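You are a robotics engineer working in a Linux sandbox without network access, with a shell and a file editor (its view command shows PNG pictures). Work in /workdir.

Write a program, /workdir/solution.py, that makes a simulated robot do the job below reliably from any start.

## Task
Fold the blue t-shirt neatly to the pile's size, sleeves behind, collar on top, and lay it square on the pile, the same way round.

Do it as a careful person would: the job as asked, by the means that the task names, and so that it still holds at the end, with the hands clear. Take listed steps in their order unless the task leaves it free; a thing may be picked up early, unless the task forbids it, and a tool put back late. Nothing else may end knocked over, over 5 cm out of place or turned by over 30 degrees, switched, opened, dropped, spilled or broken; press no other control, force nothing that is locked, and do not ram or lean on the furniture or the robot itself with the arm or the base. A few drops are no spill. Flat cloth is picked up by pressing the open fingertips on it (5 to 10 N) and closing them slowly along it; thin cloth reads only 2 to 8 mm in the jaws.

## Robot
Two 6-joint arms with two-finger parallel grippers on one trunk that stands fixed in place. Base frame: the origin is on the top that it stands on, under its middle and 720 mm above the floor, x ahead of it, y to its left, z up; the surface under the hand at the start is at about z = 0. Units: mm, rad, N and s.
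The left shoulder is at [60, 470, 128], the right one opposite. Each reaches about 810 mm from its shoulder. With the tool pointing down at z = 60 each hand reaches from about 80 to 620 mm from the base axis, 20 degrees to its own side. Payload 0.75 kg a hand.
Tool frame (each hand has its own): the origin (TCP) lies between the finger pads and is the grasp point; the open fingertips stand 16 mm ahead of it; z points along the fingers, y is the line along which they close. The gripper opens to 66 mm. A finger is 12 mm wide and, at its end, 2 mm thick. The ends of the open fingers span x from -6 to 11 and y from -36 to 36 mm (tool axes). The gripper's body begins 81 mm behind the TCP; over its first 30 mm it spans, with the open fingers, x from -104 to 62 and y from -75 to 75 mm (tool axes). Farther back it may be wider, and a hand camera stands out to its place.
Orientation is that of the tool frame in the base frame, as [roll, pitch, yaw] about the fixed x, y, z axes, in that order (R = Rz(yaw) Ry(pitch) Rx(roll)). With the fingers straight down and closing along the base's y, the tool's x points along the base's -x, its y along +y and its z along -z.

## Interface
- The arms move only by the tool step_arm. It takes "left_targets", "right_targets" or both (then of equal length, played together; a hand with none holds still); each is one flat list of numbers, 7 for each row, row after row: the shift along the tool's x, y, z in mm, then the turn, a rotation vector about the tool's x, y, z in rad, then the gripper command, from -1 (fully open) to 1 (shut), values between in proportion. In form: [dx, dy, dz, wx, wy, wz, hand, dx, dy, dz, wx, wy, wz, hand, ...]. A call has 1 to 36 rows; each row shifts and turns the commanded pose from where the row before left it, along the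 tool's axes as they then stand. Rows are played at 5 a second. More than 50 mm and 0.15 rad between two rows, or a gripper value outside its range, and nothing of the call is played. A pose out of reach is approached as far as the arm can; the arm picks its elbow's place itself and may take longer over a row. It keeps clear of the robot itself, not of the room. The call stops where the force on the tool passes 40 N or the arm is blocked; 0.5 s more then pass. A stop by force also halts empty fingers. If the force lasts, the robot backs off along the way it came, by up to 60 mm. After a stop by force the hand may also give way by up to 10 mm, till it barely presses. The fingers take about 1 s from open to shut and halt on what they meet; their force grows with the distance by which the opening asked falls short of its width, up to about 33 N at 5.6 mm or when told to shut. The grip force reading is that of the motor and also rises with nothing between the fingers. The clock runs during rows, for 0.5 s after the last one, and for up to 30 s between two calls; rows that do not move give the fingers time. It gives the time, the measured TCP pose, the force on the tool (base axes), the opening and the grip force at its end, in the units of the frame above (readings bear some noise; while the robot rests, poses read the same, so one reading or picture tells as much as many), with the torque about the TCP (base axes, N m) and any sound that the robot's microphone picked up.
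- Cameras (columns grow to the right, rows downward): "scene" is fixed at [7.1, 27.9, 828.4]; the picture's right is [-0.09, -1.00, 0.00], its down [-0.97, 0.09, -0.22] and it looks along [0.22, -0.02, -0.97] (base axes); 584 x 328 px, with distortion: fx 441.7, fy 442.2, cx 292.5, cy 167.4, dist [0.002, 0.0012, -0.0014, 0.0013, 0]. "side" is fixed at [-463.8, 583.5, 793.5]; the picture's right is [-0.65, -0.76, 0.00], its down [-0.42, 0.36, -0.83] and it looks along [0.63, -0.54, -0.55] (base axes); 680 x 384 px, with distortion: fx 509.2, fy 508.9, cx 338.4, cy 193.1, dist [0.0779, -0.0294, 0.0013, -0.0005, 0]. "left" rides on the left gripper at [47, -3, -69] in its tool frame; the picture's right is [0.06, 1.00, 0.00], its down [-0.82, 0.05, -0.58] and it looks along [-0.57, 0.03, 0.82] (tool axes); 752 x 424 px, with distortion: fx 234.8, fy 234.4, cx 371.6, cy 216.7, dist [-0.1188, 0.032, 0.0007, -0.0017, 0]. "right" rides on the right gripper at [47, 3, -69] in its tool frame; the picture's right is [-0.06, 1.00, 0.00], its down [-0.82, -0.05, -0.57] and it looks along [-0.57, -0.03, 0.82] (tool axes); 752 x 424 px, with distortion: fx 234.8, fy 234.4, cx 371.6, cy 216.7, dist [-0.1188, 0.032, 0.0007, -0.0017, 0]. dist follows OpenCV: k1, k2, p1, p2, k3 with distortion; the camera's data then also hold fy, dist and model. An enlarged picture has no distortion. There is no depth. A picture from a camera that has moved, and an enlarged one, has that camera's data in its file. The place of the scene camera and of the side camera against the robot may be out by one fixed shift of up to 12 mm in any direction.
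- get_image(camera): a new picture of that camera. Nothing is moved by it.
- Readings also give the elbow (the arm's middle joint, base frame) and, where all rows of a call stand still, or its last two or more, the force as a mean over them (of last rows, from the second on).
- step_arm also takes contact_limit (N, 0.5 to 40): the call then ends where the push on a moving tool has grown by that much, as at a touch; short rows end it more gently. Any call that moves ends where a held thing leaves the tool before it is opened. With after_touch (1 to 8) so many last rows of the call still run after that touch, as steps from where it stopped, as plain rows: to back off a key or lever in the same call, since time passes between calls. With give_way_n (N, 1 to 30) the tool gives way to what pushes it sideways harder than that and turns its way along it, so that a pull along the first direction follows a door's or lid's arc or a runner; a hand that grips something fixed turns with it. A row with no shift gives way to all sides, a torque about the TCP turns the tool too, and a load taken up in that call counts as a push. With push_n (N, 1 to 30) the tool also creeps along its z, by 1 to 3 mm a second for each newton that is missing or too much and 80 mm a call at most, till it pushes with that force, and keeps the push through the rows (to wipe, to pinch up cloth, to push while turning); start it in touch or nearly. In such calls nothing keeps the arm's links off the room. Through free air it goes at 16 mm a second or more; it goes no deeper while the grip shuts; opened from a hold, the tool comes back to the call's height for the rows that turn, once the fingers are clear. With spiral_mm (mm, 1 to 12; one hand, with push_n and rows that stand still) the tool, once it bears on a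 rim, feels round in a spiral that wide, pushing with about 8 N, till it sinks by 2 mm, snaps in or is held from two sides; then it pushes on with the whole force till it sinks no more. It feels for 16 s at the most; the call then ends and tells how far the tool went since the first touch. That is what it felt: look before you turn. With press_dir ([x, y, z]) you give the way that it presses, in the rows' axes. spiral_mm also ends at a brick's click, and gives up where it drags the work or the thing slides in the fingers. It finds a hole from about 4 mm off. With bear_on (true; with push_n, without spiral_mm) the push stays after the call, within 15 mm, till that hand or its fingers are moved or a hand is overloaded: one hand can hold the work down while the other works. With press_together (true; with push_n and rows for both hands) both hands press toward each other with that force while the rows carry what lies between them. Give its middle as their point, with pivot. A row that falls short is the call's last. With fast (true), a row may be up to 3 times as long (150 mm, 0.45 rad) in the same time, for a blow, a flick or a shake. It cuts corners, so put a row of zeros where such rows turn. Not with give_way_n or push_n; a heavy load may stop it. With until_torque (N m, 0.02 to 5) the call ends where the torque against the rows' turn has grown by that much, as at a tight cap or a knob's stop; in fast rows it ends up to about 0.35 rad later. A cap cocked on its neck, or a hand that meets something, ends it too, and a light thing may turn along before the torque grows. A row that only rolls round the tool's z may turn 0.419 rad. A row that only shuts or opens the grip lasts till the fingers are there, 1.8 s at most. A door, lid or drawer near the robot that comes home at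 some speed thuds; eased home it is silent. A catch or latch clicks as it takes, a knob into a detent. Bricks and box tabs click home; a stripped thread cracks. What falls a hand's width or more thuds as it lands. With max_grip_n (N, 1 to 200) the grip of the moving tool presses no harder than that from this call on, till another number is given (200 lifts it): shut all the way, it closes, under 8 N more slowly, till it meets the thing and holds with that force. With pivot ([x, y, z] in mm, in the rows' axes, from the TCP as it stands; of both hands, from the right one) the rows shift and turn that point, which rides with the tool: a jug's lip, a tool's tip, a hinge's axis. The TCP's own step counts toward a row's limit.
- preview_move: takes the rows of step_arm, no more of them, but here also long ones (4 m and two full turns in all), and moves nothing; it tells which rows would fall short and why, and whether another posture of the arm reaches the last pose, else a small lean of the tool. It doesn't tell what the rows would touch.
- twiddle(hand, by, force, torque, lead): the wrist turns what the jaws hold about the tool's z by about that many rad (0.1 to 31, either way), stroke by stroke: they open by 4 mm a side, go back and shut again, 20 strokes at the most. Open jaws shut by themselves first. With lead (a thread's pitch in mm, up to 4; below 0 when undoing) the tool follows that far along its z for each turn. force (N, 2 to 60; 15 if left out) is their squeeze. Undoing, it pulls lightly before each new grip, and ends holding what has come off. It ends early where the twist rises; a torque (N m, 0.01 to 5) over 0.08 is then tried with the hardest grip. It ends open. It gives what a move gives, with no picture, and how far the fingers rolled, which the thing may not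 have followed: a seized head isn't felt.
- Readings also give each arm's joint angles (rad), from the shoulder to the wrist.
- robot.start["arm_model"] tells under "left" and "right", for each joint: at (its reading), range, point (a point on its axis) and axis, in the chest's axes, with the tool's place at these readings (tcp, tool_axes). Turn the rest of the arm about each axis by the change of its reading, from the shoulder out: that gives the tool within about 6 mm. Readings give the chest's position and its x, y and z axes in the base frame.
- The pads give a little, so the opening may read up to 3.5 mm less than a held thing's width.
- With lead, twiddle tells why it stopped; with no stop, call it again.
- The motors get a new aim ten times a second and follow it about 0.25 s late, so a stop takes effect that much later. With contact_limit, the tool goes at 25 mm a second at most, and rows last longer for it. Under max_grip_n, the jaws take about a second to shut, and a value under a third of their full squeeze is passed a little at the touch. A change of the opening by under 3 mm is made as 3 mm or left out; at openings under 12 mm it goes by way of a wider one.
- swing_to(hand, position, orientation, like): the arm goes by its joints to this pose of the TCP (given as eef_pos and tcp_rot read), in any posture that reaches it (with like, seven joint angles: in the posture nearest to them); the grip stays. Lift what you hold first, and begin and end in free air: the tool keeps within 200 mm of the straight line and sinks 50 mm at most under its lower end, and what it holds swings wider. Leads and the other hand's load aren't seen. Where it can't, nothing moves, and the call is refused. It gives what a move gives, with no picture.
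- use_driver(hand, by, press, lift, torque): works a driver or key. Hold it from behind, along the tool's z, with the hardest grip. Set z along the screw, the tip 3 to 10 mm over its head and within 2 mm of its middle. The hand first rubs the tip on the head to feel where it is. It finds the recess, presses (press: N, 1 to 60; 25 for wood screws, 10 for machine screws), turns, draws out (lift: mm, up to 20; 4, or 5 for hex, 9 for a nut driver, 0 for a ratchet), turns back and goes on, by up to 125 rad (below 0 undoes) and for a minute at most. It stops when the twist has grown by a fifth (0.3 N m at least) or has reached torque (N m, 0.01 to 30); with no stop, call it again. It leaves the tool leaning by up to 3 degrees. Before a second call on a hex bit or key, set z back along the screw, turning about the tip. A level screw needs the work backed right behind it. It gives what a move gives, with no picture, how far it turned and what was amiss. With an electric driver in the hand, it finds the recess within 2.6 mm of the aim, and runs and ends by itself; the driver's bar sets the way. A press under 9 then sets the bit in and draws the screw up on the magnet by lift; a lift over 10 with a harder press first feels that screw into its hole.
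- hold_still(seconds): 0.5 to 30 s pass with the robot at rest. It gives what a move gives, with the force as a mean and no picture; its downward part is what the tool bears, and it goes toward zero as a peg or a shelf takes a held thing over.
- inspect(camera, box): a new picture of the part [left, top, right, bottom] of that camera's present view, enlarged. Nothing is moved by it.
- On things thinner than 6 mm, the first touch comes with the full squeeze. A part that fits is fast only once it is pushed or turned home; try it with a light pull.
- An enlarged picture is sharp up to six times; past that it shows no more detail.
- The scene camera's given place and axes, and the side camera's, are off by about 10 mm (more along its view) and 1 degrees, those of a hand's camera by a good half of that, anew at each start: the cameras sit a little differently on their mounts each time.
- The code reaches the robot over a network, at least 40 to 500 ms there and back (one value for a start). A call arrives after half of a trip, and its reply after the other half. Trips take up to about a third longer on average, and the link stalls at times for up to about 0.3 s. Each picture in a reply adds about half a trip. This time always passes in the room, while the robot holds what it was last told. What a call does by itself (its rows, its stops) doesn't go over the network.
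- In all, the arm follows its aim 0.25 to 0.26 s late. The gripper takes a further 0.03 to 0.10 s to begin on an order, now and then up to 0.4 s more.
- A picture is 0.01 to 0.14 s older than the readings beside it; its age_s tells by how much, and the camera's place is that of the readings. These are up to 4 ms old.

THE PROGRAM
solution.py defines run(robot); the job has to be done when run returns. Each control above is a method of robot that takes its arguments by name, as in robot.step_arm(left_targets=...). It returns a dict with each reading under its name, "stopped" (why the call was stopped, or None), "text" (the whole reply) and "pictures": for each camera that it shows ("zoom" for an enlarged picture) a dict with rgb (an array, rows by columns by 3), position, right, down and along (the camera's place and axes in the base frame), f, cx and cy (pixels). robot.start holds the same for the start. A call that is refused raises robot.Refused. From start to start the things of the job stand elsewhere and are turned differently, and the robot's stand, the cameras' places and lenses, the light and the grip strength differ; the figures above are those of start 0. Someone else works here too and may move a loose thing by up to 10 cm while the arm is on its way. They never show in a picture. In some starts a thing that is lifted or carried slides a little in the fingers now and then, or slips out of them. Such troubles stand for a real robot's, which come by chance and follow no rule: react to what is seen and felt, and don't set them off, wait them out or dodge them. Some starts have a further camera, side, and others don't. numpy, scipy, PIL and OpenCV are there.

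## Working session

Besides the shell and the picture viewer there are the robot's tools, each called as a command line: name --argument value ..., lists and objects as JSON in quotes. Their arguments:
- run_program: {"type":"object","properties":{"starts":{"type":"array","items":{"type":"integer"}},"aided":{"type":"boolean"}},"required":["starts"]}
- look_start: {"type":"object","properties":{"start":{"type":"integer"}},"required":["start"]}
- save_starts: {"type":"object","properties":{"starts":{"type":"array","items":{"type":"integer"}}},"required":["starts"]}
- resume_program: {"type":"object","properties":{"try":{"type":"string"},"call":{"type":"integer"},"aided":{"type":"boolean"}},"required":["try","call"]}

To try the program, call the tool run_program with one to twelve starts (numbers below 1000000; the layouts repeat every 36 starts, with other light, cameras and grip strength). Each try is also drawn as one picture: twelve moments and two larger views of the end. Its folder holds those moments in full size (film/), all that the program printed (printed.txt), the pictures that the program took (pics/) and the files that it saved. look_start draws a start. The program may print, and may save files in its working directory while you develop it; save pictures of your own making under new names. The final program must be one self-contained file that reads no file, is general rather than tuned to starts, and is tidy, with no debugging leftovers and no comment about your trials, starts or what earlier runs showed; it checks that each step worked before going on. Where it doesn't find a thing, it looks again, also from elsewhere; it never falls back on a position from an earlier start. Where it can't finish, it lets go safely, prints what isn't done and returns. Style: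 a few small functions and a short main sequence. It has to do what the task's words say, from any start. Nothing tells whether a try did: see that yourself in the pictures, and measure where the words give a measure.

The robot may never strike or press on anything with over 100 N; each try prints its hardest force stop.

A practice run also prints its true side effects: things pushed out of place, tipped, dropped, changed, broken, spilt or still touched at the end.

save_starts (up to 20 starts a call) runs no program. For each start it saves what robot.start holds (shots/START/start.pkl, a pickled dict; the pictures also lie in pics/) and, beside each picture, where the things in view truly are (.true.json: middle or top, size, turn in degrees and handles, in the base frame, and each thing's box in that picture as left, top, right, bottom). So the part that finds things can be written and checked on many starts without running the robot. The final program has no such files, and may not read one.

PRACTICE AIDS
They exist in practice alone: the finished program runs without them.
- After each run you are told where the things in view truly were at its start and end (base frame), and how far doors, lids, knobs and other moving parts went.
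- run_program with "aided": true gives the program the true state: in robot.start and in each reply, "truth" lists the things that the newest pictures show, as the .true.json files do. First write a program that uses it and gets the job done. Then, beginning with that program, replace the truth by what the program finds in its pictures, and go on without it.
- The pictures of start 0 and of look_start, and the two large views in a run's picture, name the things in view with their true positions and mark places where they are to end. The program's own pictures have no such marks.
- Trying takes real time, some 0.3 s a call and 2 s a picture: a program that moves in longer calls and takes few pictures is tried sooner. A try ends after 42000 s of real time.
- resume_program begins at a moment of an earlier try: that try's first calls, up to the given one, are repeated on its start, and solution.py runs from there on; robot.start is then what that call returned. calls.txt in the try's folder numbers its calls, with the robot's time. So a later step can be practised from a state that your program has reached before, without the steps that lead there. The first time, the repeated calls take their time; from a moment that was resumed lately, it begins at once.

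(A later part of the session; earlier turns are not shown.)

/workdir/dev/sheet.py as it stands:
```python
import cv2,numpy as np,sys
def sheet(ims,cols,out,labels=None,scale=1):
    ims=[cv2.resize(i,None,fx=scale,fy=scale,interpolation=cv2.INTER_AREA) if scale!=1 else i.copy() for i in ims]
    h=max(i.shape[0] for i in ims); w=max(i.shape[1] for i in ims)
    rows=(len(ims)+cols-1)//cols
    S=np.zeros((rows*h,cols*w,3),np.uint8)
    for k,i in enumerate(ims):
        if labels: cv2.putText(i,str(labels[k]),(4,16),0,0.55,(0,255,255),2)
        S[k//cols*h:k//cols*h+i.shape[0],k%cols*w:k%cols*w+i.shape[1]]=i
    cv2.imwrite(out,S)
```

```bash
cd /workdir/dev; cat e8.py
```

```text
def cuffs(b,fx):
    t=b.shirt(); A,B=t['own_corners'][2:,:2]
    ex=norm(B-A); ey=np.array([-ex[1],ex[0]])*b.m
    b.go('pre',{h:[220,SH[h][1]*0.55,260,0,0,0] for h in HANDS})
    b.pinch({'F':(A+ex*8-ey*14,ang(ex),ex*0.3,50),'N':(B+ex*6-ey*10,ang(-ex),-ex*0.3,44)})
    Y=130; X=375 if fx>0 else 160
    def hold(x,half,z,lean): return {h:[x,Y+s*half,z,-s*np.pi/2,0,-s*lean] for h,s in (('N',1),('F',-1))}
    b.go('lift1',dict(step=30,**{h:[None,None,100] for h in HANDS}),hold(270,160,280,0.5),hold(X-40*fx,210,400,0.6),dict(step=25,**hold(X-10*fx,228,360,0.5)),dict(step=15,**hold(X,228,320,0.4)))
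    b.go('lay1',hold(X-90*fx,228,260,0.4),{'F':[X-225*fx,Y-228,130,None,0,0.4],'N':[max(190,X-225*fx),Y+228,140,None,0,-0.3]},{'N':[None,340,70]})
    b.drop(['N']); b.park(['N']); b.look(('scene',))
class Sheet:
    def __init__(s,O,ev,eu): s.O,s.ev,s.eu=np.array(O,float),np.array(ev),np.array(eu)
    def at(s,u,v): return s.O+s.eu*u+s.ev*v
    def held(s,P,q,beta,alpha,shift=0,z0=12):
        n=unit(beta); D=np.dot(n,P)-q; p=np.array(P)+n*(D*(np.cos(alpha)-1)+shift)
        return [*s.at(*p),z0+D*np.sin(alpha)]
    def refit(s,b):
        t=b.shirt(); C=t['own_corners'][:,:2]; W=np.array([min(C[:2],key=lambda c:c@s.eu),min(C[2:],key=lambda c:c@s.eu),t['neck'][:2]])
        Q=np.array([s.at(*p) for p in((-157,422),(-247,100),(0,10))]); a,c=Q-Q.mean(0),W-W.mean(0)
        th=np.arctan2((a[:,0]*c[:,1]-a[:,1]*c[:,0]).sum(),(a*c).sum()); R=np.array([unit(th),unit(th+np.pi/2)]).T
        if b.dry: return s
        print('    refit turn %.1f'%np.degrees(th),'shift uv',(W.mean(0)-Q.mean(0))@np.array([s.eu,s.ev]).T,'resid',((c-a@R.T)@np.array([s.eu,s.ev]).T).round().tolist())
        return Sheet(W.mean(0)+R@(s.O-Q.mean(0)),R@s.ev,R@s.eu)
def side(b,fx,V):
    t=b.shirt(); H=t['own_corners'][:2,:2]; H=H[np.argsort(H[:,1])]
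    if b.dry: H=np.array([[275+fx*95,-25],[275+fx*95,285]])
    u=norm(H[1]-H[0]); v=np.array([u[1],-u[0]])*fx
    b.pinch({'N':(H[0]+u*8-v*15,ang(-v),-v*0.3,44)})
    P={'F':(232,108),'N':(146,407)}; yaw={'F':np.pi/2*(1+fx),'N':-np.pi/2}
    def hold(q,beta,alpha,shift,lean,dz=0):
        g={h:S.held(P[h],q,beta,np.radians(alpha),shift)+[yaw[h],*(-S.eu*lean)] for h in HANDS}
        for h in g: g[h][2]+=dz
        return g
    mid={'F':[270-40*fx,-70,300,np.pi/2*(1+fx/2),0,0.2],'N':[270+60*fx,170,400,-np.pi/2*(1+fx/2),0,-0.3]}
    b.go('lift2',dict(step=30,N=[None,None,100],F=[None,None,200]),mid,{'F':[270,-40,430,yaw['F'],0,0],'N':[270,228,550,yaw['N'],0,0]})
    if V:
        ev=unit(np.radians(90-15*fx)); S=Sheet((270,20),ev,np.array([ev[1],-ev[0]])*fx); beta=np.radians(36); q0=unit(beta)@(-247,100); q1=unit(beta)@(92,20)
        b.go('lay2',hold(q0,beta,90,0,0),hold(q1,beta,70,0,0),{'F':hold(140,np.radians(20),45,0,0,5)['F']},step=35)
        b.drop(['F']); b.go('aside',{'F':[300,-250,200,np.pi/2,0,0]}); b.look(('scene',))
        t=b.shirt(); n=t['neck'][:2]; c=min(t['own_corners'][2:,:2],key=lambda c:np.linalg.norm(c-S.at(247,100))); d=norm(c-n); e=np.array([-d[1],d[0]])*fx
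        p=S.at(92,32) if b.dry else n+d*94-e*9
        print('    shoulder off plan',p-S.at(92,32))
        b.pinch({'F':(p,ang(S.ev),S.ev*0.2,44)}); P['F']=(92,32); yaw['F']=np.pi/2
        b.go('lift3',dict(step=30,F=[None,None,100]),{'F':[270,-40,380,yaw['F'],0,0.2],'N':[270,332,435,yaw['N'],0,-0.2]})
    if fx<0: ev=unit(np.radians(87)); S=Sheet((345,-35),ev,(ev[1],-ev[0]))
    else: ev=unit(np.radians(82)); S=Sheet((190,-55),ev,(-ev[1],ev[0]))
    yaw['N']=ang(ev)-np.pi; beta=0 if V else np.radians(8); q0=unit(beta)@(-247,100)
    top=hold(q0-20,beta,90,-20,0); nx=hold(q0+40,beta,90,10,0)
    for g,uN in((top,-185),(nx,-170)):
        if fx<0: g['N'][:2]=S.at(uN,390)
    b.go('top',top,dict(n=3,F=[])); b.look(('side',))
    if V:
        end=hold(92,0,35,0,0,6); end['F'][3]=ang(ev)
        b.go('lay3',nx,hold(-90,0,90,25,0),hold(30,0,90,25,0),dict(step=20,**end),step=35)
        b.look(('scene',)); S=S.refit(b)
        b.go('fold1',{'N':hold(92,0,90,0,0,-3)['N']},{'N':hold(92,0,135,0,-0.3,0)['N']},dict(step=20,N=hold(92,0,180,8,-0.5,16)['N']),step=30)
    else:
        b.go('lay3',nx,hold(-90,beta,90,25,0),hold(92,0,65 if fx<0 else 90,0,0),step=35)
        b.look(('scene',)); S=S.refit(b)
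        b.go('fold1',hold(92,0,95,0,0,-5),hold(92,0,135,0,-0.3,-5),dict(step=20,**hold(92,0,180,8,-0.5,16)),step=30)
    b.drop(); b.park(); b.look(('scene',))
    return S.refit(b)
def second(b,S,edge):
    S=Sheet(S.O,S.ev,-S.eu); t=b.shirt(); C=t['own_corners'][:,:2]; uv=lambda c:np.array([S.eu,S.ev])@(c-S.O)
    P={'F':uv(max(C[2:],key=lambda c:c@S.eu))+(-22,6),'N':uv(max(C[:2],key=lambda c:c@S.eu))+(-6,-18)}
    if b.dry: P={'F':np.array([225.,106]),'N':np.array([151.,404])}
    print('    P',P)
    if P['F'][0]<190 or P['N'][0]<125: return False
    while S.at(*P['F'])[0]>edge-15: P['F']-=(4,2)
    while S.at(*P['N'])[0]>edge-15: P['N']-=(2,4)
    yaw={'F':ang(S.ev*0.95-S.eu*0.3),'N':ang(-S.ev)}
    b.pinch({h:(S.at(*P[h]),yaw[h],unit(yaw[h])*0.2,40) for h in HANDS})
    def hold(alpha,shift,lean,dz=0):
        g={h:S.held(P[h],92,0,np.radians(alpha),shift)+[None,*(-S.eu*lean)] for h in HANDS}
        for h in g: g[h][2]+=dz
        return g
    b.go('fold2',hold(45,-4,0),hold(90,0,0,-5),hold(135,0,-0.3,-2),dict(step=20,**hold(180,8,-0.5,22)),step=30)
    b.drop(); b.park(); b.look(('scene',)); return True
def pair(c,along,half,z,f=0):
    "hands on either side of c, across the direction along; N on the side given by along turned left"
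    w=np.array([-along[1],along[0]])
    return {h:[*(c+w*s*half),z,near_yaw(h,c,ang(-w*s)),*(-w*s*(0.55+f*(0.25 if s>0 else -0.4)))] for h,s in(('N',1),('F',-1))}
def ending(b,S,k,mode):
    x,y,a=PILE[k]; pc=np.array([x,y*b.m]); e=unit(np.radians(a+90))*(1,b.m); sg=np.sign(e[0]); half=70; Z=42
    if mode>0:
        vh=40 if mode==1 else 54; p=(0,412); yaw=near_yaw('N',S.at(*p),ang(S.ev)-np.pi/2)
        b.pinch({'N':(S.at(*p),yaw,(0,0),40)}); D=(412-vh-10)/2; f=412-D
        b.go('hem',*[{'N':[*S.at(0,f+D*np.cos(t)),14+0.9*D*np.sin(t)+dz,None,*(S.ev*l)]} for t,dz,l in((0.8,0,-0.2),(1.57,0,0),(2.3,10,0.3),(np.pi,30,0.5))],step=30)
        b.drop(['N']); b.park(['N']); b.look(('scene',))
    v0,w=[(22,44),(35,66),(212,56)][mode]; c=S.at(0,v0); d0=S.ev*sg; d1=e*sg
    G=pair(c,d0,half,0); b.pinch({h:(G[h][:2],G[h][3],G[h][4:6],w) for h in HANDS})
    L=[400,200,205][mode]; turn=(ang(d1)-ang(d0)+np.pi)%(2*np.pi)-np.pi; dirn=lambda f:unit(ang(d0)+turn*f)
    hemward=S.ev*(1 if mode<2 else -1)
    at=lambda s,z:pair(pc+e*s,d1,half,Z+z,1)
    start=[at(85,L+25),at(-114-25,L+35),at(114+25,L+35)][mode]; cs=(np.array(start['F'][:2])+start['N'][:2])/2
    c1=c+hemward*L*0.3
    b.go('lift',dict(step=30,**pair(c+hemward*20,d0,half,100)),pair(c1,d0,half,L+Z+40),*[pair(c1+(cs-c1)*f,dirn(f),half,L+Z+40,f) for f in(0.25,0.5,0.75,1)],dict(n=3,**start),step=35)
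    b.look(('side',))
    if mode==0: b.go('lay',at(20,L-25),at(-114,225),at(-60,175),at(50,85),dict(step=20,**at(114-v0,32)),step=30)
    if mode==1: b.go('lay',at(-114+30,L-20),at(40,85),dict(step=20,**at(114-v0,34)),step=30)
    if mode==2: b.go('lay',at(114-30,L-20),at(-50,85),dict(step=20,**at(-114+20,34)),step=30)
    b.drop(w=45); b.park(); b.look()
EDGE={4:455,5:415,9:445,10:415,11:400,18:410,20:450,26:435,27:440,28:440,29:430,30:430,31:440,32:440,33:395}
def run(robot):
    k=which(robot); b=Rig(robot,-1 if k in BEHIND else 1); fx=-b.m
    i=[0,2,3,8,12,14,4,9,20,26,10,31].index(k); V=(i//3)%2; mode=i%3
    print('V',V,'mode',mode)
    cuffs(b,fx); S=side(b,fx,V)
    if second(b,S,EDGE.get(k,540)): ending(b,S,k,mode)
    b.save()
```

```bash
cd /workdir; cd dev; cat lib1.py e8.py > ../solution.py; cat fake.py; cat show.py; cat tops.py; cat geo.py
```

```text
"dry run of solution.py against a kinematic stand-in (syntax and reach only)"
import sys,pickle,json,glob,os,numpy as np
from scipy.spatial.transform import Rotation as Rot
class Fake:
    fake=True
    class Refused(Exception): pass
    def __init__(s,k):
        s.start=pickle.load(open(f'/workdir/shots/{k}/start.pkl','rb'))
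        s.start['truth']=[t for f in glob.glob(f'/workdir/shots/{k}/pics/*scene.true.json') for t in json.load(open(f))['things']]
        s.r={k:v for k,v in s.start.items() if k!='pictures'}; s.r['stopped']=None; s.r['text']='chest axes'; s.r['clock']=0.
    def step_arm(s,**a):
        for h in('left','right'):
            rows=np.reshape(a.get(h+'_targets',[]),(-1,7)); p=np.array(s.r[h+'_eef_pos'],float); R=Rot.from_euler('xyz',s.r[h+'_tcp_rot'])
            big=3 if a.get('fast') else 1; assert len(rows)<=36
            for r in rows:
                assert np.linalg.norm(r[:3])<=50*big and np.linalg.norm(r[3:6])<=0.15*big and abs(r[6])<=1,r
                p=p+R.apply(r[:3]); R=R*Rot.from_rotvec(r[3:6]); s.r[h+'_gripper_width']=max(3,33*(1-r[6])); s.r[h+'_grip_force']=25*(r[6]==1)
            s.r[h+'_eef_pos']=list(p); s.r[h+'_tcp_rot']=list(R.as_euler('xyz'))
            if len(rows): n=len(rows)
        s.r['clock']=round(s.r['clock']+n*0.2+0.5,1); return dict(s.r)
    def hold_still(s,seconds): return dict(s.r)
    def get_image(s,camera): return dict(s.r,pictures={camera:s.start['pictures'][camera]})
    def inspect(s,camera,box): return dict(s.r,pictures={'zoom':s.start['pictures'][camera]})
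os.chdir('/tmp'); ns={}; exec(compile(open('/workdir/solution.py').read(),'solution.py','exec'),ns); ns['run'](Fake(int(sys.argv[1])))
import sys,glob,cv2
from sheet import sheet
# usage: show.py run starts cam idx cols scale
run,starts,cam,idx=sys.argv[1:5]; cols=int(sys.argv[5]) if len(sys.argv)>5 else 3; sc=float(sys.argv[6]) if len(sys.argv)>6 else 1
ds=sorted(glob.glob(f'/workdir/runs/{run}_*'),key=lambda d:int(''.join(c for c in d.split('start')[-1].split('_')[0] if c.isdigit()) or 0))
if starts!='all': ds=[d for d in ds if d.split('start')[-1].split('_')[0] in starts.split(',')]
ims=[];lab=[]
for d in ds:
    fs=[f for f in sorted(glob.glob(d+'/pics/*.png')) if any(c in f.split('/')[-1] for c in cam.split(','))] if not cam.startswith('@') else sorted(glob.glob(d+'/'+cam[1:]))
    sel=fs if idx=='all' else [fs[int(i)] for i in idx.split(',') if -len(fs)<=int(i)<len(fs)]
    for f in sel: ims.append(cv2.imread(f)); lab.append(d.split('start')[-1]+' '+f.split('/')[-1][:-4])
sheet(ims,cols,'/workdir/view/a.png',lab,sc)
import sys,glob,cv2,json,numpy as np
from sheet import sheet
from geo import *
BEHIND=[4,5,9,10,11,18,20,26,27,28,29,30,31,32,33]
def lp(f):
    c=json.load(open(f[:-4]+'.json')); c['rgb']=cv2.imread(f); return c
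if __name__=='__main__':
    run,starts,cam,idx=sys.argv[1:5]; cols=int(sys.argv[5]); x0,x1,y0,y1,s=map(float,sys.argv[6:11])
    ds=sorted(glob.glob(f'/workdir/runs/{run}_*'),key=lambda d:int(d.split('start')[-1].split('_')[0]))
    if starts!='all': ds=[d for k in starts.split(',') for d in ds if d.split('start')[-1].split('_')[0]==k]
    ims=[];lab=[]
    for d in ds:
        k=int(d.split('start')[-1].split('_')[0]); fs=[f for f in sorted(glob.glob(d+'/pics/*.png')) if any(c in f.split('/')[-1] for c in cam.split(','))]
        for f in [fs[int(i)] for i in idx.split(',') if -len(fs)<=int(i)<len(fs)]:
            ims.append(topview(lp(f),x0,x1,-y1,-y0,s)[:,::-1].copy() if k%36 in BEHIND else topview(lp(f),x0,x1,y0,y1,s)); lab.append(f'{k} '+f.split('/')[-1][:3])
    sheet(ims,cols,'/workdir/view/a.png',lab)
import numpy as np, cv2, pickle, json
def project(cam,P):
    P=np.asarray(P,float)-np.asarray(cam['position'])
    x=P@np.asarray(cam['right']);y=P@np.asarray(cam['down']);z=P@np.asarray(cam['along'])
    z=np.maximum(z,1e-3)
    x=x/z;y=y/z
    d=cam.get('dist')
    if d is not None:
        k1,k2,p1,p2,k3=d; r=x*x+y*y; g=1+k1*r+k2*r*r+k3*r**3
        x,y=x*g+2*p1*x*y+p2*(r+2*x*x),y*g+p1*(r+2*y*y)+2*p2*x*y
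    return np.stack([cam['f']*x+cam['cx'],cam.get('fy',cam['f'])*y+cam['cy']],-1)
def topview(cam,x0=-300,x1=700,y0=-800,y1=800,s=2.5,z=0,rgb=None):
    xs=np.arange(x1,x0,-s);ys=np.arange(y1,y0,-s)
    X,Y=np.meshgrid(xs,ys,indexing='ij')
    uv=project(cam,np.stack([X,Y,np.full_like(X,z)],-1)).astype(np.float32)
    return cv2.remap(cam['rgb'] if rgb is None else rgb,uv[...,0],uv[...,1],cv2.INTER_LINEAR)
def load(s): return pickle.load(open(f'/workdir/shots/{s}/start.pkl','rb'))
```

run_program --starts '[0,2,3,8,12,14,4,9,20,26,10,31]' --aided true

```text
start 0: the program ran to its end; ended at 49 s after 19 calls; force stops 0; side effects: none; picture: runs/010_start0/film.png
truly, at the start (base frame, mm): blue t-shirt middle [229.0, 65.0, 25.0], its own corners (two of the hem, then the upper outer ends) [[196.0, 89.0, 2.0], [222.0, 31.0, 39.0], [220.0, -44.0, 18.0], [208.0, 180.0, 1.0]], the middle of its top edge [329.0, -20.0, 5.0], 23% lying open; folded t-shirt middle [280.0, -223.0, 31.0], turned -78.0 degrees; folded t-shirt middle [290.0, -211.0, 10.0], turned -81.0 degrees
truly, at the end (base frame, mm): blue t-shirt middle [359.0, 149.0, 7.0], its own corners (two of the hem, then the upper outer ends) [[210.0, 349.0, 7.0], [434.0, 379.0, 14.0], [357.0, 69.0, 5.0], [205.0, 78.0, 1.0]], the middle of its top edge [403.0, -47.0, 2.0], 71% lying open; folded t-shirt middle [280.0, -223.0, 31.0], turned -78.0 degrees; folded t-shirt middle [290.0, -211.0, 10.0], turned -81.0 degrees

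start 2: the program ran to its end; ended at 127 s after 40 calls; force stops 0; side effects: none; picture: runs/010_start2/film.png
truly, at the start (base frame, mm): blue t-shirt middle [245.0, 20.0, 25.0], its own corners (two of the hem, then the upper outer ends) [[205.0, 24.0, 2.0], [257.0, -13.0, 39.0], [294.0, -79.0, 18.0], [169.0, 108.0, 1.0]], the middle of its top edge [375.0, -3.0, 5.0], 22% lying open; folded t-shirt middle [219.0, -260.0, 31.0], turned -80.0 degrees; folded t-shirt middle [230.0, -248.0, 10.0], turned -83.0 degrees
truly, at the end (base frame, mm): blue t-shirt middle [426.0, 123.0, 21.0], its own corners (two of the hem, then the upper outer ends) [[376.0, 158.0, 20.0], [447.0, 67.0, 41.0], [375.0, 114.0, 4.0], [423.0, 134.0, 17.0]], the middle of its top edge [468.0, 1.0, 2.0], 23% lying open; folded t-shirt middle [219.0, -260.0, 31.0], turned -80.0 degrees; folded t-shirt middle [230.0, -248.0, 10.0], turned -83.0 degrees

start 3: the program ran to its end; ended at 122 s after 42 calls; force stops 0; side effects: none; picture: runs/010_start3/film.png
truly, at the start (base frame, mm): blue t-shirt middle [216.0, 14.0, 25.0], its own corners (two of the hem, then the upper outer ends) [[185.0, 40.0, 2.0], [207.0, -20.0, 39.0], [200.0, -94.0, 18.0], [203.0, 130.0, 1.0]], the middle of its top edge [310.0, -77.0, 5.0], 22% lying open; folded t-shirt middle [188.0, -274.0, 31.0], turned -100.0 degrees; folded t-shirt middle [198.0, -277.0, 10.0], turned -103.0 degrees
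truly, at the end (base frame, mm): blue t-shirt middle [224.0, -233.0, 51.0], its own corners (two of the hem, then the upper outer ends) [[171.0, -238.0, 43.0], [242.0, -296.0, 43.0], [378.0, -315.0, 2.0], [250.0, -253.0, 47.0]], the middle of its top edge [298.0, -197.0, 2.0], 29% lying open; folded t-shirt middle [188.0, -274.0, 31.0], turned -100.0 degrees; folded t-shirt middle [198.0, -277.0, 10.0], turned -103.0 degrees

start 8: the program ran to its end; ended at 118 s after 41 calls; force stops 0; side effects: none; picture: runs/010_start8/film.png
truly, at the start (base frame, mm): blue t-shirt middle [259.0, 81.0, 25.0], its own corners (two of the hem, then the upper outer ends) [[220.0, 91.0, 2.0], [266.0, 47.0, 39.0], [295.0, -22.0, 18.0], [194.0, 179.0, 1.0]], the middle of its top edge [385.0, 43.0, 5.0], 23% lying open; folded t-shirt middle [224.0, -260.0, 31.0], turned -60.0 degrees; folded t-shirt middle [229.0, -255.0, 10.0], turned -62.0 degrees
truly, at the end (base frame, mm): blue t-shirt middle [236.0, -254.0, 58.0], its own corners (two of the hem, then the upper outer ends) [[258.0, -124.0, 38.0], [370.0, -262.0, 15.0], [187.0, -261.0, 61.0], [206.0, -210.0, 63.0]], the middle of its top edge [309.0, -199.0, 63.0], 27% lying open; folded t-shirt middle [224.0, -260.0, 31.0], turned -60.0 degrees; folded t-shirt middle [229.0, -255.0, 10.0], turned -62.0 degrees

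start 12: the program ran to its end; ended at 139 s after 48 calls; force stops 0; side effects: none; picture: runs/010_start12/film.png
truly, at the start (base frame, mm): blue t-shirt middle [253.0, 76.0, 25.0], its own corners (two of the hem, then the upper outer ends) [[213.0, 73.0, 2.0], [270.0, 45.0, 39.0], [318.0, -13.0, 18.0], [164.0, 151.0, 1.0]], the middle of its top edge [385.0, 76.0, 5.0], 23% lying open; folded t-shirt middle [144.0, -208.0, 31.0], turned -112.0 degrees; folded t-shirt middle [153.0, -204.0, 10.0], turned -115.0 degrees
truly, at the end (base frame, mm): blue t-shirt middle [142.0, -64.0, 29.0], its own corners (two of the hem, then the upper outer ends) [[211.0, -215.0, 47.0], [186.0, -100.0, 11.0], [148.0, -102.0, 30.0], [161.0, -29.0, 25.0]], the middle of its top edge [255.0, -19.0, 2.0], 28% lying open; folded t-shirt middle [144.0, -208.0, 31.0], turned -112.0 degrees; folded t-shirt middle [153.0, -204.0, 10.0], turned -115.0 degrees

start 14: the program ran to its end; ended at 133 s after 48 calls; force stops 0; side effects: none; picture: runs/010_start14/film.png
truly, at the start (base frame, mm): blue t-shirt middle [200.0, 67.0, 25.0], its own corners (two of the hem, then the upper outer ends) [[171.0, 96.0, 2.0], [188.0, 34.0, 38.0], [176.0, -40.0, 18.0], [196.0, 184.0, 1.0]], the middle of its top edge [287.0, -31.0, 5.0], 22% lying open; folded t-shirt middle [169.0, -223.0, 31.0], turned -71.0 degrees; folded t-shirt middle [178.0, -213.0, 10.0], turned -73.0 degrees
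truly, at the end (base frame, mm): blue t-shirt middle [169.0, -180.0, 66.0], its own corners (two of the hem, then the upper outer ends) [[153.0, -119.0, 37.0], [268.0, -191.0, 46.0], [167.0, -134.0, 57.0], [210.0, -181.0, 57.0]], the middle of its top edge [264.0, -128.0, 24.0], 20% lying open; folded t-shirt middle [169.0, -223.0, 31.0], turned -71.0 degrees; folded t-shirt middle [178.0, -213.0, 10.0], turned -73.0 degrees

start 4: the program ran to its end; ended at 111 s after 35 calls; force stops 0; side effects: none; picture: runs/010_start4/film.png
truly, at the start (base frame, mm): blue t-shirt middle [202.0, -61.0, 25.0], its own corners (two of the hem, then the upper outer ends) [[240.0, -75.0, 2.0], [199.0, -27.0, 39.0], [178.0, 46.0, 18.0], [255.0, -166.0, 1.0]], the middle of its top edge [82.0, -9.0, 5.0], 22% lying open; folded t-shirt middle [163.0, 210.0, 31.0], turned 91.0 degrees
truly, at the end (base frame, mm): blue t-shirt middle [225.0, -148.0, 8.0], its own corners (two of the hem, then the upper outer ends) [[299.0, -357.0, 13.0], [225.0, -375.0, 14.0], [192.0, -41.0, 16.0], [159.0, -52.0, 22.0]], the middle of its top edge [183.0, 47.0, 2.0], 52% lying open; folded t-shirt middle [163.0, 210.0, 31.0], turned 91.0 degrees; folded t-shirt middle [153.0, 206.0, 10.0], turned 88.0 degrees

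start 9: the program ran to its end; ended at 107 s after 40 calls; force stops 1, the hardest at 40 N; side effects: none; picture: runs/010_start9/film.png
truly, at the start (base frame, mm): blue t-shirt middle [189.0, -71.0, 25.0], its own corners (two of the hem, then the upper outer ends) [[225.0, -91.0, 2.0], [192.0, -36.0, 39.0], [183.0, 38.0, 18.0], [225.0, -182.0, 1.0]], the middle of its top edge [79.0, -1.0, 5.0], 23% lying open; folded t-shirt middle [170.0, 185.0, 31.0], turned 89.0 degrees; folded t-shirt middle [160.0, 183.0, 10.0], turned 87.0 degrees
truly, at the end (base frame, mm): blue t-shirt middle [162.0, -84.0, 15.0], its own corners (two of the hem, then the upper outer ends) [[171.0, -6.0, 37.0], [149.0, -42.0, 35.0], [144.0, -127.0, 8.0], [139.0, -56.0, 10.0]], the middle of its top edge [140.0, 44.0, 2.0], 31% lying open; folded t-shirt middle [170.0, 185.0, 31.0], turned 89.0 degrees; folded t-shirt middle [160.0, 183.0, 10.0], turned 87.0 degrees

start 20: the program ran to its end; ended at 54 s after 19 calls; force stops 0; side effects: none; picture: runs/010_start20/film.png
truly, at the start (base frame, mm): blue t-shirt middle [230.0, -15.0, 25.0], its own corners (two of the hem, then the upper outer ends) [[266.0, -33.0, 2.0], [231.0, 20.0, 39.0], [221.0, 94.0, 18.0], [269.0, -125.0, 1.0]], the middle of its top edge [117.0, 52.0, 5.0], 23% lying open; folded t-shirt middle [230.0, 285.0, 31.0], turned 103.0 degrees; folded t-shirt middle [220.0, 273.0, 10.0], turned 101.0 degrees
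truly, at the end (base frame, mm): blue t-shirt middle [195.0, -178.0, 11.0], its own corners (two of the hem, then the upper outer ends) [[400.0, -271.0, 11.0], [230.0, -418.0, 4.0], [191.0, -130.0, 19.0], [274.0, -5.0, 8.0]], the middle of its top edge [162.0, -90.0, 17.0], 58% lying open; folded t-shirt middle [230.0, 285.0, 31.0], turned 103.0 degrees; folded t-shirt middle [220.0, 273.0, 10.0], turned 101.0 degrees

start 26: the program ran to its end; ended at 86 s after 26 calls; force stops 0; side effects: none; picture: runs/010_start26/film.png
truly, at the start (base frame, mm): blue t-shirt middle [175.0, -92.0, 25.0], its own corners (two of the hem, then the upper outer ends) [[206.0, -119.0, 2.0], [185.0, -59.0, 39.0], [193.0, 16.0, 18.0], [186.0, -209.0, 1.0]], the middle of its top edge [82.0, 0.0, 5.0], 22% lying open; folded t-shirt middle [235.0, 181.0, 31.0], turned 83.0 degrees; folded t-shirt middle [225.0, 184.0, 10.0], turned 81.0 degrees
truly, at the end (base frame, mm): blue t-shirt middle [379.0, -272.0, 5.0], its own corners (two of the hem, then the upper outer ends) [[427.0, -274.0, 33.0], [219.0, -131.0, 13.0], [440.0, -355.0, 7.0], [332.0, -254.0, 3.0]], the middle of its top edge [480.0, -315.0, -109.0], 31% lying open; folded t-shirt middle [235.0, 181.0, 31.0], turned 83.0 degrees; folded t-shirt middle [225.0, 184.0, 10.0], turned 81.0 degrees

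start 10: the program ran to its end; ended at 133 s after 47 calls; force stops 1, the hardest at 40 N; side effects: none; picture: runs/010_start10/film.png
truly, at the start (base frame, mm): blue t-shirt middle [193.0, -71.0, 25.0], its own corners (two of the hem, then the upper outer ends) [[223.0, -99.0, 2.0], [204.0, -38.0, 39.0], [212.0, 36.0, 18.0], [203.0, -188.0, 1.0]], the middle of its top edge [102.0, 23.0, 5.0], 23% lying open; folded t-shirt middle [231.0, 267.0, 31.0], turned 85.0 degrees; folded t-shirt middle [221.0, 268.0, 10.0], turned 82.0 degrees
truly, at the end (base frame, mm): blue t-shirt middle [167.0, -43.0, 16.0], its own corners (two of the hem, then the upper outer ends) [[158.0, 39.0, 5.0], [109.0, 11.0, 42.0], [238.0, -79.0, 16.0], [167.0, 0.0, 22.0]], the middle of its top edge [162.0, 78.0, 2.0], 24% lying open; folded t-shirt middle [231.0, 267.0, 31.0], turned 85.0 degrees; folded t-shirt middle [221.0, 268.0, 10.0], turned 82.0 degrees

start 31: the program ran to its end; ended at 136 s after 48 calls; force stops 2, the hardest at 45 N; side effects: none; picture: runs/010_start31/film.png
truly, at the start (base frame, mm): blue t-shirt middle [188.0, -22.0, 25.0], its own corners (two of the hem, then the upper outer ends) [[226.0, -35.0, 2.0], [184.0, 12.0, 38.0], [162.0, 84.0, 18.0], [242.0, -126.0, 1.0]], the middle of its top edge [66.0, 28.0, 5.0], 23% lying open; folded t-shirt middle [154.0, 226.0, 31.0], turned 94.0 degrees; folded t-shirt middle [142.0, 220.0, 10.0], turned 91.0 degrees
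truly, at the end (base frame, mm): blue t-shirt middle [356.0, -270.0, -30.0], its own corners (two of the hem, then the upper outer ends) [[395.0, -233.0, 25.0], [123.0, -165.0, 11.0], [415.0, -295.0, -39.0], [392.0, -429.0, -160.0]], the middle of its top edge [437.0, -228.0, -155.0], 31% lying open; folded t-shirt middle [154.0, 226.0, 31.0], turned 94.0 degrees; folded t-shirt middle [142.0, 220.0, 10.0], turned 91.0 degrees
```

```bash
cd /workdir/dev; python3 tops.py 010 0,2,3,8,12,14 scene 1,2,3,4,5,6,7,8 8 -20 580 -420 520 4; grep -h -E "SHORT|refit|shoulder off|  P |left the|stopped" ../runs/010_start{0,2,3,8,12,14}/log.txt | cut -c1-170
```

```text
    refit turn 6.9 shift uv [ 52.4 -15.1] resid [[-17.0, -26.0], [35.0, 38.0], [-18.0, -13.0]]
    refit turn 0.6 shift uv [ 1.  -4.7] resid [[-22.0, -18.0], [41.0, 35.0], [-18.0, -16.0]]
    P {'F': array([184. , 140.2]), 'N': array([173.6, 385.9])}
    refit turn 12.6 shift uv [59.4  4.3] resid [[6.0, -52.0], [32.0, 35.0], [-38.0, 16.0]]
    refit turn 5.3 shift uv [ 17.6 -23.9] resid [[-10.0, -26.0], [15.0, 31.0], [-6.0, -5.0]]
    P {'F': array([206.9, 135.3]), 'N': array([163. , 378.9])}
    SHORT 
    SHORT 
    refit turn 6.2 shift uv [ 52.2 -11.8] resid [[-16.0, -32.0], [27.0, 42.0], [-12.0, -11.0]]
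    refit turn 1.1 shift uv [ 1.8 -3.4] resid [[-19.0, -27.0], [31.0, 39.0], [-12.0, -12.0]]
    P {'F': array([193.2, 143.9]), 'N': array([170.7, 377.8])}
    shoulder off plan [-58.   35.7]
    refit turn -1.6 shift uv [20.3 -7.1] resid [[3.0, 2.0], [2.0, -7.0], [-5.0, 4.0]]
    refit turn -0.1 shift uv [-0.3 -0. ] resid [[3.0, 3.0], [3.0, -7.0], [-5.0, 4.0]]
    P {'F': array([222.5,  99. ]), 'N': array([148.4, 406.6])}
    shoulder off plan [-34.4  36.3]
    refit turn 2.5 shift uv [ 28.4 -28.7] resid [[-3.0, 1.0], [3.0, 2.0], [-1.0, -3.0]]
    refit turn -0.7 shift uv [-1. -0.] resid [[-2.0, 2.0], [5.0, 1.0], [-3.0, -3.0]]
    P {'F': array([219.8, 107.1]), 'N': array([153.5, 405.9])}
    shoulder off plan [-52.5  51.1]
    refit turn -1.7 shift uv [ 46.8 -10.7] resid [[-10.0, -4.0], [33.0, 6.0], [-23.0, -1.0]]
    refit turn 0.2 shift uv [-0.1  1.7] resid [[-11.0, -2.0], [35.0, 7.0], [-24.0, -4.0]]
    P {'F': array([190.4, 112.4]), 'N': array([161.6, 401.8])}
```

View /workdir/view/a.png

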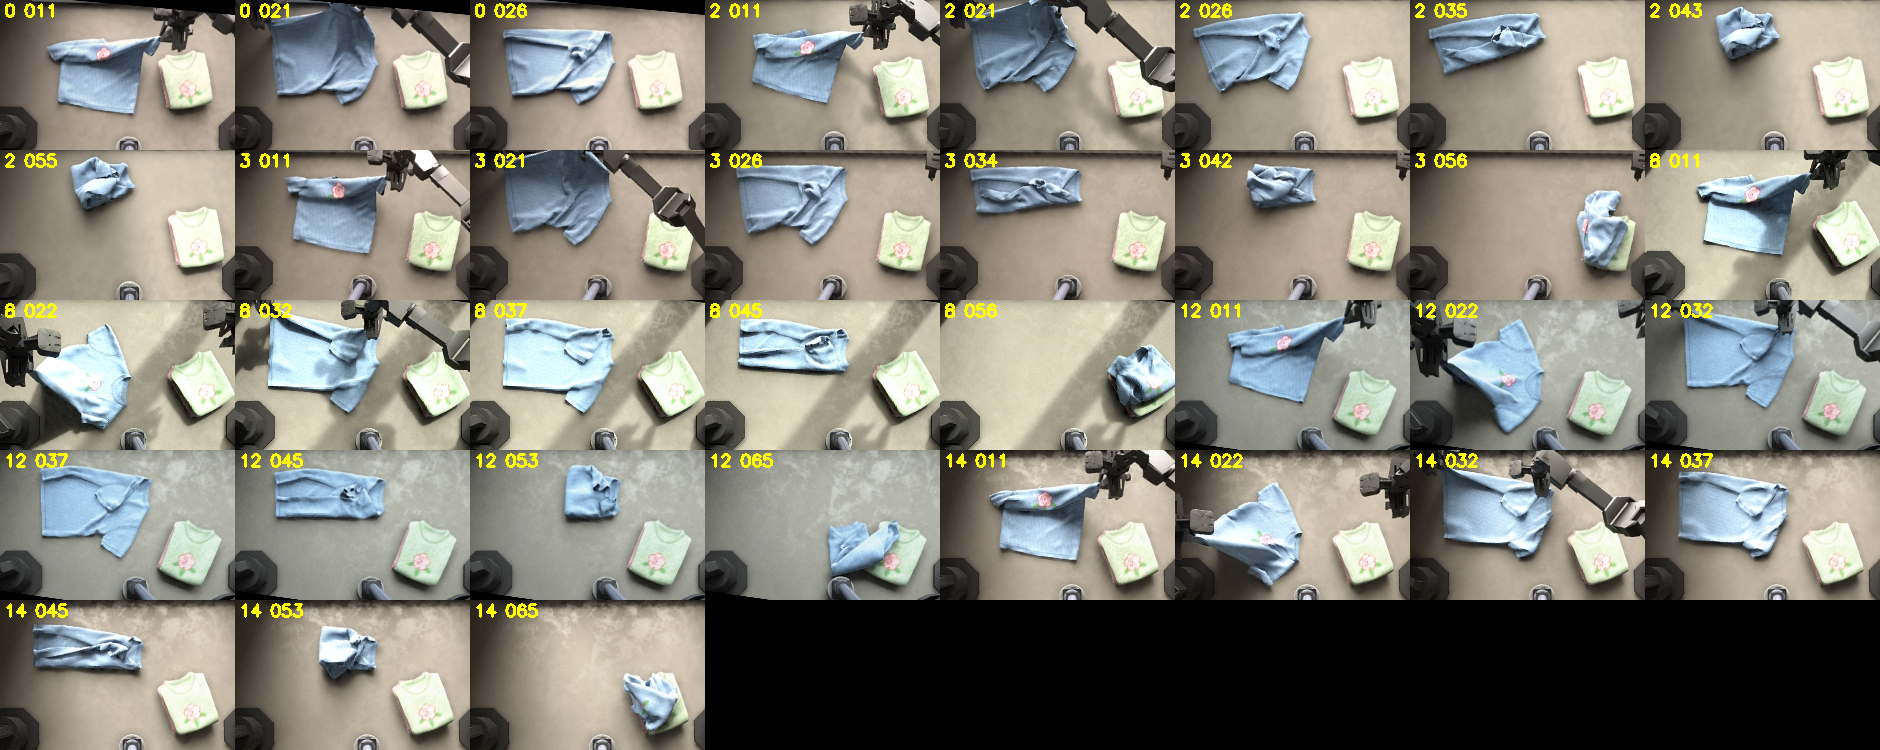

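```bash
cd /workdir/dev; python3 tops.py 010 8,12 scene 2,3,4,5,6,7 4 -20 600 -400 460 1.9; cp ../view/a.png ../view/b.png; python3 tops.py 010 4,9,20,26,10,31 scene 1,2,3,4,5,6,7,8 8 -20 580 -420 520 4; grep -E "SHORT|refit|shoulder off|  P |left the|force|blocked" ../runs/010_start{4,9,20,26,10,31}/log.txt | cut -c17-190
```

```text
t4/log.txt:    refit turn -2.7 shift uv [11.3 -8.5] resid [[-4.0, 1.0], [3.0, 4.0], [1.0, -6.0]]
t4/log.txt:    refit turn -0.5 shift uv [0.5 0.6] resid [[-4.0, 2.0], [4.0, 3.0], [-0.0, -6.0]]
t4/log.txt:    P {'F': array([220.8, 109.3]), 'N': array([154.8, 406.5])}
t4/log.txt:    SHORT 
t9/log.txt:    refit turn -5.4 shift uv [ 42.9 -18.3] resid [[-7.0, -12.0], [9.0, 18.0], [-2.0, -6.0]]
t9/log.txt:    SHORT 
t9/log.txt:    refit turn 0.2 shift uv [-0.5 -0.6] resid [[-9.0, -10.0], [11.0, 17.0], [-3.0, -6.0]]
t9/log.txt:    P {'F': array([213.8, 122.9]), 'N': array([159.6, 393.6])}
t9/log.txt:    SHORT 
t9/log.txt:    SHORT 
t9/log.txt:lay wall 2 clock 100.5 stopped in row 14 (right hand): the force on the tool passed its limit at 40 N (the readin
t9/log.txt:    TEXT stopped in row 14 (right hand): the force on the tool passed its limit at 40 N (the readings are from after the stop) (hand on the other arm); the command
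t9/log.txt:    SHORT 
t20/log.txt:    refit turn -18.9 shift uv [60.2 11.2] resid [[41.0, -56.0], [59.0, 5.0], [-101.0, 50.0]]
t20/log.txt:    refit turn -11.8 shift uv [10.4 -4.5] resid [[31.0, -47.0], [45.0, -8.0], [-76.0, 55.0]]
t20/log.txt:    P {'F': array([182.2,  89.1]), 'N': array([130.2, 351.5])}
t26/log.txt:    shoulder off plan [47.8 88.3]
t26/log.txt:    SHORT 
t26/log.txt:    refit turn 93.5 shift uv [-80.2 207.6] resid [[-208.0, -9.0], [70.0, -65.0], [138.0, 73.0]]
t26/log.txt:    refit turn 58.9 shift uv [-17.7   8.7] resid [[-156.0, -127.0], [85.0, -44.0], [71.0, 171.0]]
t26/log.txt:    P {'F': array([172.5, 300.8]), 'N': array([208.9, 442.5])}
t10/log.txt:    shoulder off plan [31.8 89.2]
t10/log.txt:    SHORT 
t10/log.txt:    refit turn 1.4 shift uv [ 53.2 -33.9] resid [[-9.0, 0.0], [21.0, 7.0], [-11.0, -7.0]]
t10/log.txt:    refit turn 1.3 shift uv [ 2.6 -0.6] resid [[-8.0, 1.0], [20.0, 6.0], [-11.0, -7.0]]
t10/log.txt:    P {'F': array([205.6, 112.2]), 'N': array([159.3, 404.8])}
t10/log.txt:    SHORT 
t10/log.txt:    SHORT 
t10/log.txt:lay wall 2 clock 125.2 stopped in row 13 (right hand): the force on the tool passed its limit at 40 N (the readin
t10/log.txt:    TEXT stopped in row 13 (right hand): the force on the tool passed its limit at 40 N (the readings are from after the stop) (hand on the other arm); the comman
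t10/log.txt:    SHORT 
t31/log.txt:    shoulder off plan [ 20.3 124.9]
t31/log.txt:    SHORT 
t31/log.txt:    refit turn 88.3 shift uv [-39.9 211.7] resid [[-214.0, -18.0], [93.0, -66.0], [121.0, 85.0]]
t31/log.txt:    SHORT 
t31/log.txt:    refit turn 44.8 shift uv [9.6 8.5] resid [[-90.0, -186.0], [7.0, 13.0], [84.0, 174.0]]
t31/log.txt:    P {'F': array([229.2, 119.6]), 'N': array([183.3, 457.3])}
t31/log.txt:    SHORT 
t31/log.txt:    SHORT 
t31/log.txt:    SHORT 
t31/log.txt:    SHORT 
t31/log.txt:    SHORT 
t31/log.txt:    SHORT 
t31/log.txt:park wall 2 clock 113.4 stopped in row 7 (right hand): the force on the tool passed its limit at 45 N (the reading
t31/log.txt:    TEXT stopped in row 7 (right hand): the force on the tool passed its limit at 45 N (the readings are from after the stop) (hand on the other arm); the command
t31/log.txt:    SHORT 
t31/log.txt:over wall 10 clock 116.1 stopped in row 4 (left hand): the force on the tool passed its limit at 44 N (the readings
t31/log.txt:    TEXT stopped in row 4 (left hand): the force on the tool passed its limit at 44 N (the readings are from after the stop); the commanded pose is now the measur
t31/log.txt:    SHORT 
t31/log.txt:    SHORT 
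t31/log.txt:    SHORT 
t31/log.txt:    SHORT 
```

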